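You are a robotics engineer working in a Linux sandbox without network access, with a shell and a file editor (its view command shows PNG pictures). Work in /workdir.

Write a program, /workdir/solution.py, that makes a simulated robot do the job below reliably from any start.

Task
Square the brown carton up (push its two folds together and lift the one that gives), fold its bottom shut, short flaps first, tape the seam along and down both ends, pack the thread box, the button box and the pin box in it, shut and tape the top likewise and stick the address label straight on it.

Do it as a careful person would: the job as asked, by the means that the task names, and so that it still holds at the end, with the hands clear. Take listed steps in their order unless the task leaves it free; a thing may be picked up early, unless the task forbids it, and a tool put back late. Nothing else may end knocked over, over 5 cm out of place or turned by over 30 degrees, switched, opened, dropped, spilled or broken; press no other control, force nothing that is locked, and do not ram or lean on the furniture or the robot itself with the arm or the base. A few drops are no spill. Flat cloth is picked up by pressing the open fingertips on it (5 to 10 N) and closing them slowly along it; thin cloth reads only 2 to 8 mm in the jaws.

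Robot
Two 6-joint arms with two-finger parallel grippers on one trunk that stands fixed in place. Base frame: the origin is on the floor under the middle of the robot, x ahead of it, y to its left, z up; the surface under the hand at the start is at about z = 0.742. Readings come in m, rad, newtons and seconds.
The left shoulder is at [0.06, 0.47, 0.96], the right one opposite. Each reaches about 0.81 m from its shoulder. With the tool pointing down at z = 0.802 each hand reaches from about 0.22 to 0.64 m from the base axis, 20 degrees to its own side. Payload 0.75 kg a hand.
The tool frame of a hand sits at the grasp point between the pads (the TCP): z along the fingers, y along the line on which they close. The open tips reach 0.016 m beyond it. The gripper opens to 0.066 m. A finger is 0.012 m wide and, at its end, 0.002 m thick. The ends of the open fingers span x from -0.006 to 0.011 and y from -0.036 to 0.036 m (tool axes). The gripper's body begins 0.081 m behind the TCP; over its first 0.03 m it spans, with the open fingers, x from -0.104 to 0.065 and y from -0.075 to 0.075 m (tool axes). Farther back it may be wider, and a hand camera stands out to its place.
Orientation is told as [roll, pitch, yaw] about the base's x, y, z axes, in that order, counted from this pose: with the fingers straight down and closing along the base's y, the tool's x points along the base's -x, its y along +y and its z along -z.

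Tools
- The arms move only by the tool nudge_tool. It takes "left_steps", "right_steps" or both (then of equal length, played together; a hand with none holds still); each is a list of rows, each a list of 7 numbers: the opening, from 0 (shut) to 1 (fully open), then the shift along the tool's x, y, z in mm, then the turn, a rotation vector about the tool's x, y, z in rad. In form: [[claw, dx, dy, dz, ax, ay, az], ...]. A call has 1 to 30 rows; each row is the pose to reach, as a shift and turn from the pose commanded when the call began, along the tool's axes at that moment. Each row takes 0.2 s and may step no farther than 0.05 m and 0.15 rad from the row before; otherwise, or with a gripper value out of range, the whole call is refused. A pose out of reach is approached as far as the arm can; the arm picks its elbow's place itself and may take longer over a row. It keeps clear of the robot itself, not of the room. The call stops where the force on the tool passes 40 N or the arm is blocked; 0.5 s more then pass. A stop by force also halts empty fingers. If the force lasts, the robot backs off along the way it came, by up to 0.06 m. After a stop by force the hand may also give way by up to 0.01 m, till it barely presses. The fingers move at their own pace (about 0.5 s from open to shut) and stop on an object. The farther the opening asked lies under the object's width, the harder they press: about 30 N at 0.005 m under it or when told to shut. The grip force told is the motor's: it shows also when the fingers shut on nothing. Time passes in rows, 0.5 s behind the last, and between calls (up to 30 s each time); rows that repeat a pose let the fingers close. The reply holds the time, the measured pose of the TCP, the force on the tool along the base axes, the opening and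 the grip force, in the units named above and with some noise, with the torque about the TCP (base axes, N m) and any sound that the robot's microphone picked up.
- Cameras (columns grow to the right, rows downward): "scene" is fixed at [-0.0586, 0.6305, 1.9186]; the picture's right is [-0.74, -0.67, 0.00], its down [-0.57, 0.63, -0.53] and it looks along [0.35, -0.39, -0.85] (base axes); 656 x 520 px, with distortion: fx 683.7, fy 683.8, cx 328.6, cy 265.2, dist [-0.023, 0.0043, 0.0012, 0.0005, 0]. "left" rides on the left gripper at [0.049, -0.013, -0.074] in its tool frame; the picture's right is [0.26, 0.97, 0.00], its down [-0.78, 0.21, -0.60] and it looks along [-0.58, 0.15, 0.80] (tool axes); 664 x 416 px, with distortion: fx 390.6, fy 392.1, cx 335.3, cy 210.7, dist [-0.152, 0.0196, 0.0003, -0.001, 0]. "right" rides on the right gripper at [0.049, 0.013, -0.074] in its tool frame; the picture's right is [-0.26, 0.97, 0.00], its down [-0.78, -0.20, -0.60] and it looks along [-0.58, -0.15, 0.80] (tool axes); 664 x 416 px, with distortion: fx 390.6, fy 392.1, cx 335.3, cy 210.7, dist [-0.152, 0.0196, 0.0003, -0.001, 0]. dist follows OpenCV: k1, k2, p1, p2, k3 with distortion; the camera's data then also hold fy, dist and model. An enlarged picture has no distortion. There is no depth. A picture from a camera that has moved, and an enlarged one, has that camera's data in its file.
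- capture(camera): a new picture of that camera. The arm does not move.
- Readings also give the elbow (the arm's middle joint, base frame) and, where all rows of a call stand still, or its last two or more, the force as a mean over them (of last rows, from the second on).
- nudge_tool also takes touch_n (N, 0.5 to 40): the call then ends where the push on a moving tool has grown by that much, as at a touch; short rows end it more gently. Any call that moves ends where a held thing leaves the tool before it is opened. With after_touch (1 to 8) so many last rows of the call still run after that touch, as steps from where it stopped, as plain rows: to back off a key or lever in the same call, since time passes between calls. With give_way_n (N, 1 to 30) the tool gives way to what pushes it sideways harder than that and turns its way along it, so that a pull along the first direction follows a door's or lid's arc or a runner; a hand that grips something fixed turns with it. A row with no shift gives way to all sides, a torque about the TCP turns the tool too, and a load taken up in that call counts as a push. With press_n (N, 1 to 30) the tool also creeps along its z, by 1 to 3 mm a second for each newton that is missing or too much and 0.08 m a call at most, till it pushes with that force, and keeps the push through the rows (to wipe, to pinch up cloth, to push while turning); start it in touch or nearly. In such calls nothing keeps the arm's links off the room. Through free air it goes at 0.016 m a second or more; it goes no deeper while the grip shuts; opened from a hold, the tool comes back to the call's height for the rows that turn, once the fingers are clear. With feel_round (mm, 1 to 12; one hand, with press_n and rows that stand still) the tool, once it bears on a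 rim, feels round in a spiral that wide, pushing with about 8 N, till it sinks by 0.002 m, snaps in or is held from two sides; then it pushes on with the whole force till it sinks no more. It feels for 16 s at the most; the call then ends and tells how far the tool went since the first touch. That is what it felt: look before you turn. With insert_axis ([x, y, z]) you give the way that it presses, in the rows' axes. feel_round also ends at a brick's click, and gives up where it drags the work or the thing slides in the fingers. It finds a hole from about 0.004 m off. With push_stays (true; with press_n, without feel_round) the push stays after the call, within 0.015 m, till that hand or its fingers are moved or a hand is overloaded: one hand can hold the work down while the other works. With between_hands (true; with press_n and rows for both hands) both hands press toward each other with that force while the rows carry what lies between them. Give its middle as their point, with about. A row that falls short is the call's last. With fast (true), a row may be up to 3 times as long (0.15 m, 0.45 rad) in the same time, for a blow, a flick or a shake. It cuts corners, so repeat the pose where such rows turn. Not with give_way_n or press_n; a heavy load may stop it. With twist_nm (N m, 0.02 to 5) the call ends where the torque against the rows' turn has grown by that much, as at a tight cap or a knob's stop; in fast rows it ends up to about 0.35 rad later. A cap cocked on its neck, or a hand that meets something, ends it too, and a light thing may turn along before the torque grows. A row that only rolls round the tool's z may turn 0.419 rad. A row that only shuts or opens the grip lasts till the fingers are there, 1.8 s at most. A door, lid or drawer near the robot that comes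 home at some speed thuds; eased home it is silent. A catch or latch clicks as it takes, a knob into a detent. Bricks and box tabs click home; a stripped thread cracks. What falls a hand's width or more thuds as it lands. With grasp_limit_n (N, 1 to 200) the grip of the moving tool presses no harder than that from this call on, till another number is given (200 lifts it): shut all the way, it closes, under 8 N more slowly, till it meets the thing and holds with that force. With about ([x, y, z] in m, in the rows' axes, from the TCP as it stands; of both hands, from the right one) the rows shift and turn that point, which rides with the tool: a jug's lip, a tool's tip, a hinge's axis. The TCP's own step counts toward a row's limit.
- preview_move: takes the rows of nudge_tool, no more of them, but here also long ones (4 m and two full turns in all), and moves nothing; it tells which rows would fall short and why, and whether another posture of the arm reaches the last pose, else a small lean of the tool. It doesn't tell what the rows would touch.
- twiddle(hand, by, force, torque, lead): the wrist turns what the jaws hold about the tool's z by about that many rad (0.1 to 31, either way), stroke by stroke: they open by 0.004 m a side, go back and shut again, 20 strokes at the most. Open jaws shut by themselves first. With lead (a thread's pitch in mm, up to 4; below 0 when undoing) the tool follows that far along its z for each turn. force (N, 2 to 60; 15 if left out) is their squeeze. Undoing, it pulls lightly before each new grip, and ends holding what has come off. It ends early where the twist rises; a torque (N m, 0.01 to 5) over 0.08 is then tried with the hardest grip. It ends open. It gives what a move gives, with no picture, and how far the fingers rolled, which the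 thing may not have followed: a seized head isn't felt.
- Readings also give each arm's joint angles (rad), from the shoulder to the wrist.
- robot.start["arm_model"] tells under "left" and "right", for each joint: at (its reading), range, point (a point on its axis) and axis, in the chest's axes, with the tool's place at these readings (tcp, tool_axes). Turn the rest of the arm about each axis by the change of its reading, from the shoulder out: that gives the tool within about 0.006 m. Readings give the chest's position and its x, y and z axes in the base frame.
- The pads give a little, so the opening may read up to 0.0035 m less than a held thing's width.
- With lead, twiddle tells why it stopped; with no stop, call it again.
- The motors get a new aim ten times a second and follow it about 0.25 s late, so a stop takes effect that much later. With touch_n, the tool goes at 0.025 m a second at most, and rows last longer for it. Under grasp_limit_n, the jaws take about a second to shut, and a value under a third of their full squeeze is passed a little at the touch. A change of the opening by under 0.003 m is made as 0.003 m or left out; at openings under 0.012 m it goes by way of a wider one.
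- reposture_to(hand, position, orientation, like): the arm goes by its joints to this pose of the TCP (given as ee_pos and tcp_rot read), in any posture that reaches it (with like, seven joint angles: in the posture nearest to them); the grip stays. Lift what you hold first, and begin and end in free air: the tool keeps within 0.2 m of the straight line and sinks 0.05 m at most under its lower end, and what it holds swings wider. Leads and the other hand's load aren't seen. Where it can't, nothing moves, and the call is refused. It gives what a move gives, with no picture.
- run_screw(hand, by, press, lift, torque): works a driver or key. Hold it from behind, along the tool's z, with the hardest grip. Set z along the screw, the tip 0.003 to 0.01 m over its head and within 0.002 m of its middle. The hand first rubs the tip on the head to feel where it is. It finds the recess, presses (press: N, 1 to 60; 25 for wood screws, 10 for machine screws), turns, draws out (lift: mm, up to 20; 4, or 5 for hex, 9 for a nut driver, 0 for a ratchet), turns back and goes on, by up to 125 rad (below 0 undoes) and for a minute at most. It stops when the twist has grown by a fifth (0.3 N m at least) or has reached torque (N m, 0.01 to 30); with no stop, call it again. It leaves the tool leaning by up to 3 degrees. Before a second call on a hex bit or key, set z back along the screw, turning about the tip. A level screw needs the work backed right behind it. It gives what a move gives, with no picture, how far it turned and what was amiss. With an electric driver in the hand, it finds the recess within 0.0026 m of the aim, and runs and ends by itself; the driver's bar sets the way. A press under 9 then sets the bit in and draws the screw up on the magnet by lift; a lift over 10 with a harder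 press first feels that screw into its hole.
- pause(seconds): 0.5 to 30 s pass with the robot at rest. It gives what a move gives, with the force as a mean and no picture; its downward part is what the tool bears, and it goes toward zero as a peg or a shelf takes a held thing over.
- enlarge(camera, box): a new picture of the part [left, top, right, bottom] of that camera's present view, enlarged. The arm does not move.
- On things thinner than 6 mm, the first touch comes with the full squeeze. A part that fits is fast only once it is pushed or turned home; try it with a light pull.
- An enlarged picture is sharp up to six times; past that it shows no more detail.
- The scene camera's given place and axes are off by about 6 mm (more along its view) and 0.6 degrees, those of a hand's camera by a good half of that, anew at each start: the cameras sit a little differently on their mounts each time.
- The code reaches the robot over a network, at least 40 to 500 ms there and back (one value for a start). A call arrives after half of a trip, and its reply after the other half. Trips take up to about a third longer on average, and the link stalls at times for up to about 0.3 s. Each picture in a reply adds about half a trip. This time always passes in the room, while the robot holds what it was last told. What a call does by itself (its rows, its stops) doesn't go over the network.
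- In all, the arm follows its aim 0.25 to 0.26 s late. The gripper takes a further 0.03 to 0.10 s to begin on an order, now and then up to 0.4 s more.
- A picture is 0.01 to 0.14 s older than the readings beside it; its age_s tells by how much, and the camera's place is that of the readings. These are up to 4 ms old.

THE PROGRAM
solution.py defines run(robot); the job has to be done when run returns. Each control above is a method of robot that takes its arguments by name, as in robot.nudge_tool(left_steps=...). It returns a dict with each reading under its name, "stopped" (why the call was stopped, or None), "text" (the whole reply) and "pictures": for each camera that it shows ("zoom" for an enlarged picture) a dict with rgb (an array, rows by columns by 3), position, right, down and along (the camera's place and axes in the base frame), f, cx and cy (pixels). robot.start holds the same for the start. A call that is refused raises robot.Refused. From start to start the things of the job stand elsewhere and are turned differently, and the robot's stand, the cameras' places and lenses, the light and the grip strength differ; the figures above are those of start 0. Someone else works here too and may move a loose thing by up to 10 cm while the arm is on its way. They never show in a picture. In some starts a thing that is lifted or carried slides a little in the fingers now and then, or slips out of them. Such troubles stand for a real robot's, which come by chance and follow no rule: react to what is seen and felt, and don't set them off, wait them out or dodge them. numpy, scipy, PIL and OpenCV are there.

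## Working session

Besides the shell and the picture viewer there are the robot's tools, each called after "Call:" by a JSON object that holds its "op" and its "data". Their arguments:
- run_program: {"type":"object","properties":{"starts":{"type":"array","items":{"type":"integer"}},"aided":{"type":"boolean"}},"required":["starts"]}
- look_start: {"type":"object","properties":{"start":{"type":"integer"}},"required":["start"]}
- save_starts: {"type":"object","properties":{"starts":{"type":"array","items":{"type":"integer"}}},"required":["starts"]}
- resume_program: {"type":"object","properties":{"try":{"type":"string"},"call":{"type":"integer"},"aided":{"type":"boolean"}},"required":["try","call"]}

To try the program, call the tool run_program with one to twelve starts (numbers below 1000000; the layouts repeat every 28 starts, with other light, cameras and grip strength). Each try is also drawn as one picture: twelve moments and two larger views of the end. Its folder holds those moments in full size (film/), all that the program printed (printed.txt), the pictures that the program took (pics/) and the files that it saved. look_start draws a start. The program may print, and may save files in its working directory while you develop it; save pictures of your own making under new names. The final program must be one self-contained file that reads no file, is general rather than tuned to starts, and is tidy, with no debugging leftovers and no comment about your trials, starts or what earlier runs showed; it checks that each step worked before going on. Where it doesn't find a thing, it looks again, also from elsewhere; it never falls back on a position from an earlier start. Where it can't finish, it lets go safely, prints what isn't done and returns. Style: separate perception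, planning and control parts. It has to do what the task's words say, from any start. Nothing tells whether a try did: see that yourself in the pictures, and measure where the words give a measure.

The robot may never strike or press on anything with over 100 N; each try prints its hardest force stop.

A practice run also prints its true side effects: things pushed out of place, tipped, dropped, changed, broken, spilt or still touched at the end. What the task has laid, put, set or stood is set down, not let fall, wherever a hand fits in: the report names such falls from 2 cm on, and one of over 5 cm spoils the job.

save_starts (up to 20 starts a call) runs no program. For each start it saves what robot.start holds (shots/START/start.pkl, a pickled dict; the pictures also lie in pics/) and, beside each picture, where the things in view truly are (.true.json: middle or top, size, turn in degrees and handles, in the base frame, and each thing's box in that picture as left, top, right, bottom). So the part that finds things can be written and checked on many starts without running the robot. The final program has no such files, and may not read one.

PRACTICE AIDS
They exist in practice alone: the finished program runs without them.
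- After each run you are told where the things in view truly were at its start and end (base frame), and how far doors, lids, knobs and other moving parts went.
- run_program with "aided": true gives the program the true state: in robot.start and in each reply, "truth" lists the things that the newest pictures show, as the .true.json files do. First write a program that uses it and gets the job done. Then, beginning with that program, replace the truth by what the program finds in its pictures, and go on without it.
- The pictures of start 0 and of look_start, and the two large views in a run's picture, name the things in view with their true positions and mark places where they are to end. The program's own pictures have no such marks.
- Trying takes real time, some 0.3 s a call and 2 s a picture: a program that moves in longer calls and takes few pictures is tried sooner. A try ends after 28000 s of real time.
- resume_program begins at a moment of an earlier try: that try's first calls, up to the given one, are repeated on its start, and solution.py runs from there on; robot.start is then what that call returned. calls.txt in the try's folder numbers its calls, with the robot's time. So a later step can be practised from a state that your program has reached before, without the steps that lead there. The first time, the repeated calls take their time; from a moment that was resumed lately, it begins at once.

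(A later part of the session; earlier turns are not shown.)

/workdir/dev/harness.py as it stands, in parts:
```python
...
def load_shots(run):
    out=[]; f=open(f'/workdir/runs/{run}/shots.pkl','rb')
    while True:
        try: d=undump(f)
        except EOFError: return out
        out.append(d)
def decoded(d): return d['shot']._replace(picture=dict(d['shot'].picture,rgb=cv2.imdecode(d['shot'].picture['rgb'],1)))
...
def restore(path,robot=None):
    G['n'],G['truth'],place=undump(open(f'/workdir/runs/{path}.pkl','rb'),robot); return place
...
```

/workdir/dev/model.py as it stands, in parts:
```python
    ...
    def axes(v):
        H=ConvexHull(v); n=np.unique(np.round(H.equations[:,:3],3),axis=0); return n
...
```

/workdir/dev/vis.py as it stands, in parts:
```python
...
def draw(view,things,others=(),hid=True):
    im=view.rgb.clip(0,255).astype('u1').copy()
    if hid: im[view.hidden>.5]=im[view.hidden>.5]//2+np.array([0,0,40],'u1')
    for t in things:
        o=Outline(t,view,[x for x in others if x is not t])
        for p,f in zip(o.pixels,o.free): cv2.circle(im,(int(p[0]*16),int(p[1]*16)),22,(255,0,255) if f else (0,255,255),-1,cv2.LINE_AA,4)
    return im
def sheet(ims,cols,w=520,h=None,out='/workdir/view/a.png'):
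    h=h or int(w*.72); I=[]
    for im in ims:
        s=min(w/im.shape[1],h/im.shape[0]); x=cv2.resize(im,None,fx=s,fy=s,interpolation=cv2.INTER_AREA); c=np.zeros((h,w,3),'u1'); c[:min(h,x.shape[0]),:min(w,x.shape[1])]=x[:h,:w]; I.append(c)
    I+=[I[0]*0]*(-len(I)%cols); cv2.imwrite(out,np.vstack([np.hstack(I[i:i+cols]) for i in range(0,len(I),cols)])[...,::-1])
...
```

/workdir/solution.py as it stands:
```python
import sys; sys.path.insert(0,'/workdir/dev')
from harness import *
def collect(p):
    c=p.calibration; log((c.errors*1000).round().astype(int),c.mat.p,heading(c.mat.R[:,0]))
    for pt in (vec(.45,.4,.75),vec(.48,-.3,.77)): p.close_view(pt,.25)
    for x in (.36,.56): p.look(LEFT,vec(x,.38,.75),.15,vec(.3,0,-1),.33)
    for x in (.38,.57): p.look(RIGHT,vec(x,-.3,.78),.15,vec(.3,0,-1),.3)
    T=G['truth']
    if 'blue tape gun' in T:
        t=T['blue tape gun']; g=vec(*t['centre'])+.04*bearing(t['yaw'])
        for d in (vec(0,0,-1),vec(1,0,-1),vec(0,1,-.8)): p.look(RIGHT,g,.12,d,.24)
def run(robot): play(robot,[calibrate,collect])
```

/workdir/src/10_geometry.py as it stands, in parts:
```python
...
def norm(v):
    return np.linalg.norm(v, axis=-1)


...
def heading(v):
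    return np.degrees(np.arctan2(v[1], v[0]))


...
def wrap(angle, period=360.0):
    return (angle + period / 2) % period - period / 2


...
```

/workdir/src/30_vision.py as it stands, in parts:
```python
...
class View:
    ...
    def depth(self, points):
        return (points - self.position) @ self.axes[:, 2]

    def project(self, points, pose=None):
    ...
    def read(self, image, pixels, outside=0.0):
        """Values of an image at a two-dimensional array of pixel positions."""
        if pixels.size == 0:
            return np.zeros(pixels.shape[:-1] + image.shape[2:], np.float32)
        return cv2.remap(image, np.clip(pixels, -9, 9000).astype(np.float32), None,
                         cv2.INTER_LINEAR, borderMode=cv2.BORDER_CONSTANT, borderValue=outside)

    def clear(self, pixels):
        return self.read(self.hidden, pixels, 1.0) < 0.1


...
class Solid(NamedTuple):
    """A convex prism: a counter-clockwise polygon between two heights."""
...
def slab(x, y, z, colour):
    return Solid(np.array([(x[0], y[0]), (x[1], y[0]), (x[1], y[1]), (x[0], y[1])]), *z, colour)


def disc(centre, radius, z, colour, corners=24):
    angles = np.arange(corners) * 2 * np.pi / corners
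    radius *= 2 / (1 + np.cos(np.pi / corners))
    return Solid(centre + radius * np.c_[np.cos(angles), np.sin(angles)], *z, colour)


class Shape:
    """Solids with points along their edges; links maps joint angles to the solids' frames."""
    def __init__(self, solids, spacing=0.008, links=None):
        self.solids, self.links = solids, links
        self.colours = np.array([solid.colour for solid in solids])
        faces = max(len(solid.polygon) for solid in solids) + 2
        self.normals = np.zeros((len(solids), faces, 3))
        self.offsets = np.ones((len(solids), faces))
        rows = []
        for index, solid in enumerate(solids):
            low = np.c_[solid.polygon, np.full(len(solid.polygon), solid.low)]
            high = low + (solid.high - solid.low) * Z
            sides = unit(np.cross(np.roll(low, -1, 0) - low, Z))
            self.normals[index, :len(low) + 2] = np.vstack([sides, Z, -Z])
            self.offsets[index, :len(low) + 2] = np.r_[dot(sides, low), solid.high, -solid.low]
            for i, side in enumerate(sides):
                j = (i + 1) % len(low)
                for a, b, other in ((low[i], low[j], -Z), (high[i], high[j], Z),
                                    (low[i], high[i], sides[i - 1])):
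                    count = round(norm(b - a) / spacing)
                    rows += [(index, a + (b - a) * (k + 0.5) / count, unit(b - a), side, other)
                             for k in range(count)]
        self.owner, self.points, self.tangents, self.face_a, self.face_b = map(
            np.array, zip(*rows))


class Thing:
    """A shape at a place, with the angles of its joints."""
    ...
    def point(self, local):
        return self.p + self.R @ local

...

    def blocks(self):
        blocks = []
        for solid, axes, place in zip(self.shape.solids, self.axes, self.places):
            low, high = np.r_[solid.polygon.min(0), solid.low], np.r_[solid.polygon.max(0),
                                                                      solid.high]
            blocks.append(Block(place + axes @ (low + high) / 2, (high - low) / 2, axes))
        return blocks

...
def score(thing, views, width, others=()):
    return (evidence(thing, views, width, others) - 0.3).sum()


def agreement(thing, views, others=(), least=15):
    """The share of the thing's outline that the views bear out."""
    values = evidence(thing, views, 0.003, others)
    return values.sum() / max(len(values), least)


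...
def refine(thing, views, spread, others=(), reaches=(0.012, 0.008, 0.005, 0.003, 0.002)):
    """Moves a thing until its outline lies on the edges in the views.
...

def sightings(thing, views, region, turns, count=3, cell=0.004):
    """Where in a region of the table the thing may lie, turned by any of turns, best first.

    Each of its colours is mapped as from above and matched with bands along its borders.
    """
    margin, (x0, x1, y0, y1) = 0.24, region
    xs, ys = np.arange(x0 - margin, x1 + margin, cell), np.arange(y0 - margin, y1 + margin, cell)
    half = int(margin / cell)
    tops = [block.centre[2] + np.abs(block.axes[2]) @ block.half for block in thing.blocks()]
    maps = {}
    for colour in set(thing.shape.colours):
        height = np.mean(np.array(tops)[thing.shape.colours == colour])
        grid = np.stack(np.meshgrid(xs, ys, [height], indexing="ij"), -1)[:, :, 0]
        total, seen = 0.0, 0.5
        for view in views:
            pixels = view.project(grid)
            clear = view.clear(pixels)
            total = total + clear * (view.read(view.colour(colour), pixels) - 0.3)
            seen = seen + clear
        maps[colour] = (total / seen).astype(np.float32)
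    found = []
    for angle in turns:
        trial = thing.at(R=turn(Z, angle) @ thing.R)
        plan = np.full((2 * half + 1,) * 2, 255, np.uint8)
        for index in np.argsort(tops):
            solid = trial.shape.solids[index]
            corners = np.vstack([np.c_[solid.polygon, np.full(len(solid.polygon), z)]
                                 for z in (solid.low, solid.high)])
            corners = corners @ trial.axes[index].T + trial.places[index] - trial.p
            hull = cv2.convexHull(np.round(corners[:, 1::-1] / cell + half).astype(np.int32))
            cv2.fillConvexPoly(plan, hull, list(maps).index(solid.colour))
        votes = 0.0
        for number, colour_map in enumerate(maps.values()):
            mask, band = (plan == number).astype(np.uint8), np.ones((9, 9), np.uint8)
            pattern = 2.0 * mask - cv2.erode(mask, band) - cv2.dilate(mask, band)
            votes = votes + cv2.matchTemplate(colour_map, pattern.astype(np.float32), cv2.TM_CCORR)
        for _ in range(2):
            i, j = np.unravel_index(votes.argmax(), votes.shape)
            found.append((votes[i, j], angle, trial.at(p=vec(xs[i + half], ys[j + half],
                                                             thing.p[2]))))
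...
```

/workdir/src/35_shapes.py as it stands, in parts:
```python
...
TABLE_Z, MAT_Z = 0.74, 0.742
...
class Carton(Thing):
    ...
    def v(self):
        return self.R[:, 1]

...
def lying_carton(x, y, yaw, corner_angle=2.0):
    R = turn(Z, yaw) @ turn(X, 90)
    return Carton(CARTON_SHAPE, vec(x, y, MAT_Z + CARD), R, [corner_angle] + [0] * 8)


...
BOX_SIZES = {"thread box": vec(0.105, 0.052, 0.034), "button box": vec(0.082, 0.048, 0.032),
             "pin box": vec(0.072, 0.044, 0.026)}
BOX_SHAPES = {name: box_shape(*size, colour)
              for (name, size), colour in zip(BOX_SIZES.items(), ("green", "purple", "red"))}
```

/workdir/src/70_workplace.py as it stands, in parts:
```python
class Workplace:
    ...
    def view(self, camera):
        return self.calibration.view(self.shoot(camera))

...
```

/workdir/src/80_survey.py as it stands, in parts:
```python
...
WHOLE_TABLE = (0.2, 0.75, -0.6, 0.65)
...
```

View /workdir/view/a.png

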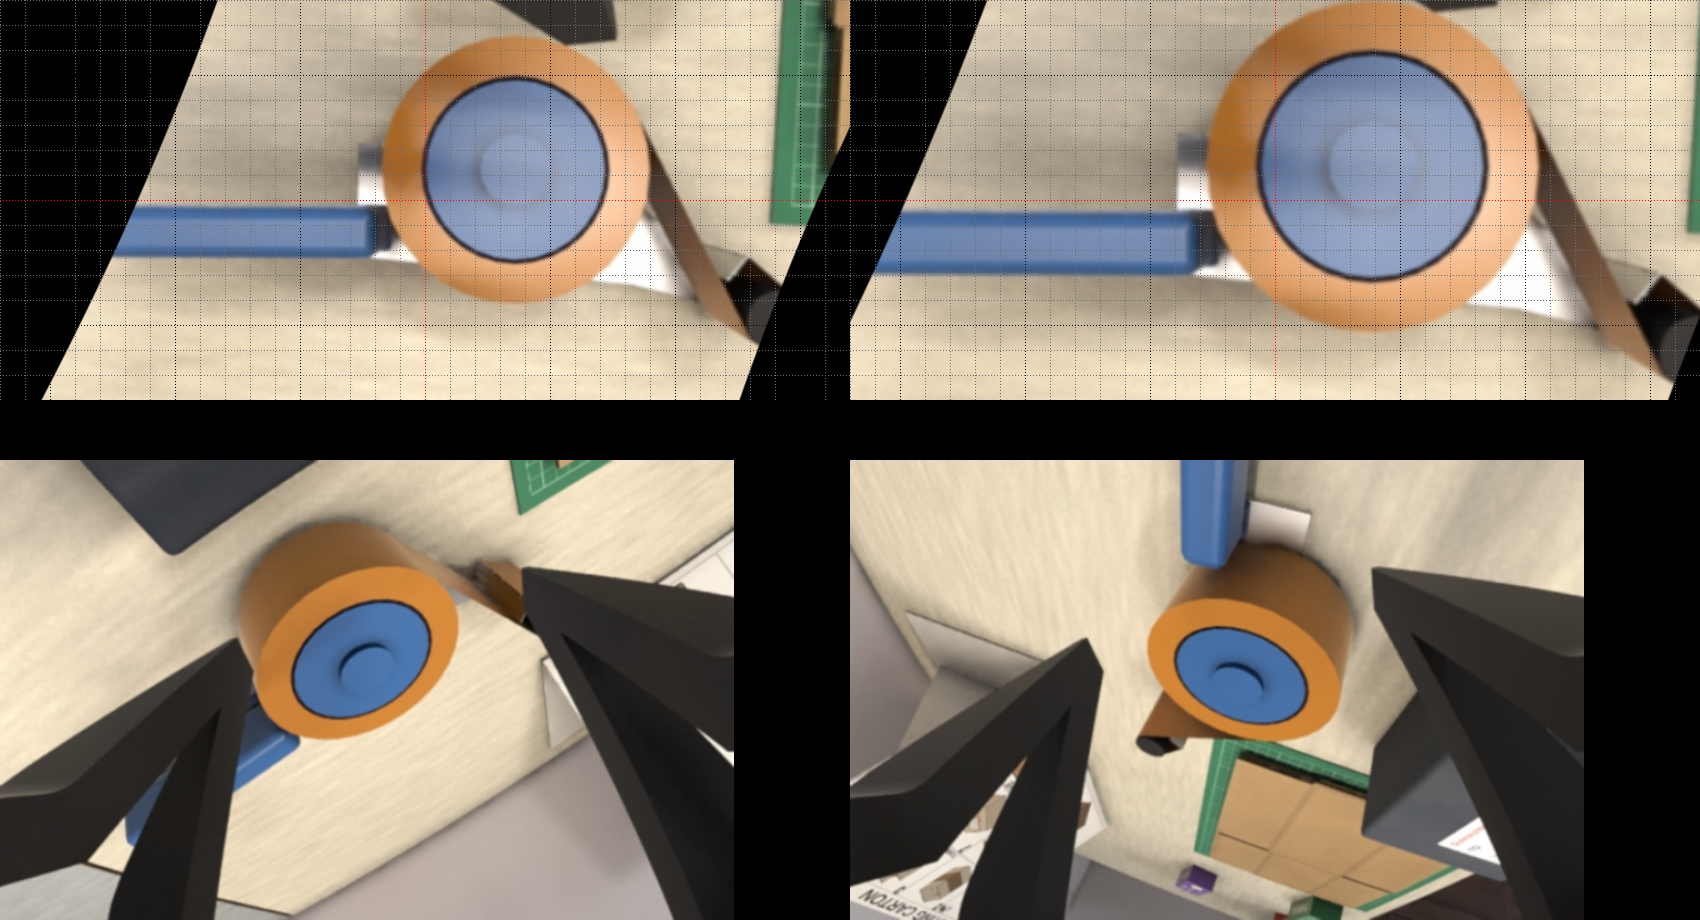

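```bash
cd /workdir/src && cat >> 35_shapes.py <<'E'

# The gun's frame: origin in the middle of the roll, x toward the roller, z along the roll's axis.
ROLLER, ROLLER_RADIUS = vec(0.104, -0.058, 0), 0.0125
HANDLE = vec(-0.131, -0.025, 0)
GUN_Z = TABLE_Z + 0.029
GUN_SHAPE = Shape([
    disc(vec(0, 0), 0.055, (-0.024, 0.024), "tape"),
    disc(vec(0, 0), 0.037, (0.024, 0.025), "blue"),
    slab((-0.191, -0.06), (-0.0355, -0.0145), (-0.0155, 0.0155), "blue"),
    disc(ROLLER[:2], ROLLER_RADIUS, (-0.024, 0.024), "tape", 12),
    Solid(np.array([(0.0485, 0.023), (0.0925, -0.064), (0.0935, -0.0635), (0.0495, 0.0235)]),
          -0.024, 0.024, "tape"),
    Solid(np.array([(0.0945, -0.0335), (0.112, -0.05), (0.113, -0.049), (0.0955, -0.0325)]),
          -0.024, 0.024, "tape"),
    Solid(np.array([(-0.075, -0.04), (0.1, -0.066), (0.115, -0.055), (0.1, -0.03), (0, 0.015),
                    (-0.075, 0.015)]), -0.029, -0.027, ""),
], 0.006)

# The label's frame: x from the end that is free on the feeder to the other end.
LABEL_LENGTH, LABEL_WIDTH, LABEL_Z = 0.1, 0.062, TABLE_Z + 0.0755
LABEL_SOLID = slab((-LABEL_LENGTH / 2, LABEL_LENGTH / 2), (-LABEL_WIDTH / 2, LABEL_WIDTH / 2),
                   (-0.0003, 0), "white")
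FEEDER_SOLID = slab((-0.016, 0.091), (-0.059, 0.059), (TABLE_Z - LABEL_Z, -0.0005), "dark")
LABEL_SHAPE = Shape([LABEL_SOLID], 0.004)
FEEDER_SHAPE = Shape([FEEDER_SOLID, LABEL_SOLID], 0.005)
BARE_FEEDER_SHAPE = Shape([FEEDER_SOLID], 0.005)

ON_TABLE = (0.02, 0.02, 0, 0, 0, 10)


def held_still(thing, spread):
    return np.r_[spread, np.zeros(6 + len(thing.joints) - len(spread))]


def best_fit(trials, views, others=(), spread=ON_TABLE):
    """Refines each trial; gives the best and its agreement with the views."""
    fits = [refine(trial, views, held_still(trial, spread), others) for trial in trials]
    best = max(fits, key=lambda fit: score(fit, views, 0.002, others))
    return best, agreement(best, views, others)


def find(thing, views, region, others=(), period=360):
    """The thing's best place in a region of the table, and its agreement with the views."""
    trials = sightings(thing, views, region, np.arange(0, period, 10), others)
    return best_fit(trials, views, others)
E
python3 - <<'E'
s=open('/workdir/src/30_vision.py').read()
s=s.replace("count = round(norm(b - a) / spacing)\n","count = round(norm(b - a) / spacing) if solid.colour else 0\n")
s=s.replace("def sightings(thing, views, region, turns, count=3, cell=0.004):","def sightings(thing, views, region, turns, others=(), count=5, cell=0.004):")
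s=s.replace("    for colour in set(thing.shape.colours):\n        height","    for colour in set(thing.shape.colours) - {\"\"}:\n        height")
s=s.replace("""            clear = view.clear(pixels)
            total =""","""            clear = view.clear(pixels) & ~covered(view, pixels, colour, others)
            total =""")
s=s.replace("""        for index in np.argsort(tops):
            solid = trial.shape.solids[index]
            corners = np.vstack([np.c_[solid.polygon, np.full(len(solid.polygon), z)]
                                 for z in (solid.low, solid.high)])
            corners = corners @ trial.axes[index].T + trial.places[index] - trial.p
            hull = cv2.convexHull(np.round(corners[:, 1::-1] / cell + half).astype(np.int32))
            cv2.fillConvexPoly(plan, hull, list(maps).index(solid.colour))
""","""        for index in np.argsort(tops):
            if thing.shape.colours[index] in maps:
                corners = (trial.corners(index) - trial.p)[:, 1::-1] / cell + half
                fill(plan, corners, list(maps).index(thing.shape.colours[index]))
""")
s=s.replace("def sightings(",'''def fill(image, corners, value):
    cv2.fillConvexPoly(image, cv2.convexHull(np.round(corners).astype(np.int32)), value)


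def covered(view, pixels, colour, things):
    """Whether things that are known account for this colour at the pixels."""
    mask = np.zeros(view.light.shape, np.uint8)
    for thing in things:
        for index in np.flatnonzero(thing.shape.colours == colour):
            corners = thing.corners(index)
            if view.depth(corners).min() > 0.02:
                fill(mask, view.project(np.linspace(corners, np.roll(corners, 1, 0), 8)
                                        .reshape(-1, 3)), 1)
    return view.read(cv2.dilate(mask, np.ones((5, 5), np.uint8)), pixels) > 0


def sightings(''',1)
s=s.replace('''    def blocks(self):
        blocks''','''    def corners(self, index):
        solid = self.shape.solids[index]
        local = np.vstack([np.c_[solid.polygon, np.full(len(solid.polygon), z)]
                           for z in (solid.low, solid.high)])
        return self.places[index] + local @ self.axes[index].T

    def blocks(self):
        blocks''',1)
open('/workdir/src/30_vision.py','w').write(s)
s=open('/workdir/src/80_survey.py').read()
E
cd /workdir; cat > /tmp/t4.py <<'E'
import sys; sys.path.insert(0,'/workdir/dev')
from harness import *
from vis import draw,sheet
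ims=[]
def crop(v,things,P,r,others=()):
    im=draw(v,things,others,hid=False); c=v.project(P); k=int(v.focal[0]*r/v.depth(P)); return cv2.getRectSubPix(im,(int(2.6*k),2*k),tuple(c))
for n in (0,1,10,26):
    run=f'059_start{n}'; p=restore(run+'/collect'); S=load_shots(run); T=G['truth']; V=[p.calibration.view(decoded(d)) for d in S]; mat=p.things['mat']; W=V[:2]+V[18:24]; t0=time.time()
    c,a=find(lying_carton(0,0,0),V[:4]+V[10:12],WHOLE_TABLE); o=f"{n} cart{((c.p-T['brown carton']['centre'])[:2]*1000).round()} {a:.2f}"
    for k,s in BOX_SHAPES.items():
        b,a=find(Thing(s,vec(0,0,TABLE_Z+BOX_SIZES[k][2]/2),LEVEL),W,WHOLE_TABLE,[mat,c],180); o+=f" {k[:3]}{((b.p-T[k]['centre'])[:2]*1000).round()} {wrap(heading(b.R[:,0])-T[k]['yaw'],180):.0f} {a:.2f}"
    g,a=find(Thing(GUN_SHAPE,vec(0,0,GUN_Z),LEVEL),W,WHOLE_TABLE,[c]); t=T['blue tape gun']; o+=f" gun{((g.point(HANDLE)-t['handles'][0])[:2]*1000).round()} {heading(g.R[:,0])-t['yaw']:.0f} {a:.2f}"
    f,a=find(Thing(FEEDER_SHAPE,vec(0,0,LABEL_Z),LEVEL),W,WHOLE_TABLE,[c,g]); t=T['address label']; o+=f" lab{((f.p-t['centre'])[:2]*1000).round()} {heading(f.R[:,0])-t['yaw']-90:.0f} {a:.2f}"
    print(o,round(time.time()-t0,1))
    if n in(1,26): ims+=[crop(V[i],[g],g.p,.11) for i in (19,-2,-1)]+[crop(V[i],[f],f.p+.02*X,.09) for i in (19,22,23)]
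sheet(ims,4,420,320)
E
python3 /tmp/t4.py
```

```text
0 cart[-1. -4.] 0.85 thr[ 0. -3.] -1 0.75 but[-0. -4.] -1 0.94 pin[ 1. -3.] -1 0.86 gun[-5. -5.] -1 0.58 lab[-3. -3.] -0 0.85 2.1
1 cart[-0.  1.] 0.84 thr[-1. -1.] 1 0.89 but[-2.  1.] 0 0.80 pin[-2.  1.] 1 0.98 gun[2. 1.] 1 0.60 lab[1. 3.] 0 0.56 2.0
10 cart[ 5. -2.] 0.76 thr[ 5. -2.] -0 0.91 but[ 6. -2.] 0 0.94 pin[ 6. -1.] 1 0.88 gun[ 2. -1.] -0 0.64 lab[4. 0.] -0 0.80 2.0
26 cart[-5.  7.] 0.83 thr[-8. -8.] -33 0.29 but[-6.  7.] 1 0.85 pin[-5.  6.] -0 0.87 gun[-2.  5.] 1 0.57 lab[-3.  6.] 0 0.60 2.0
```

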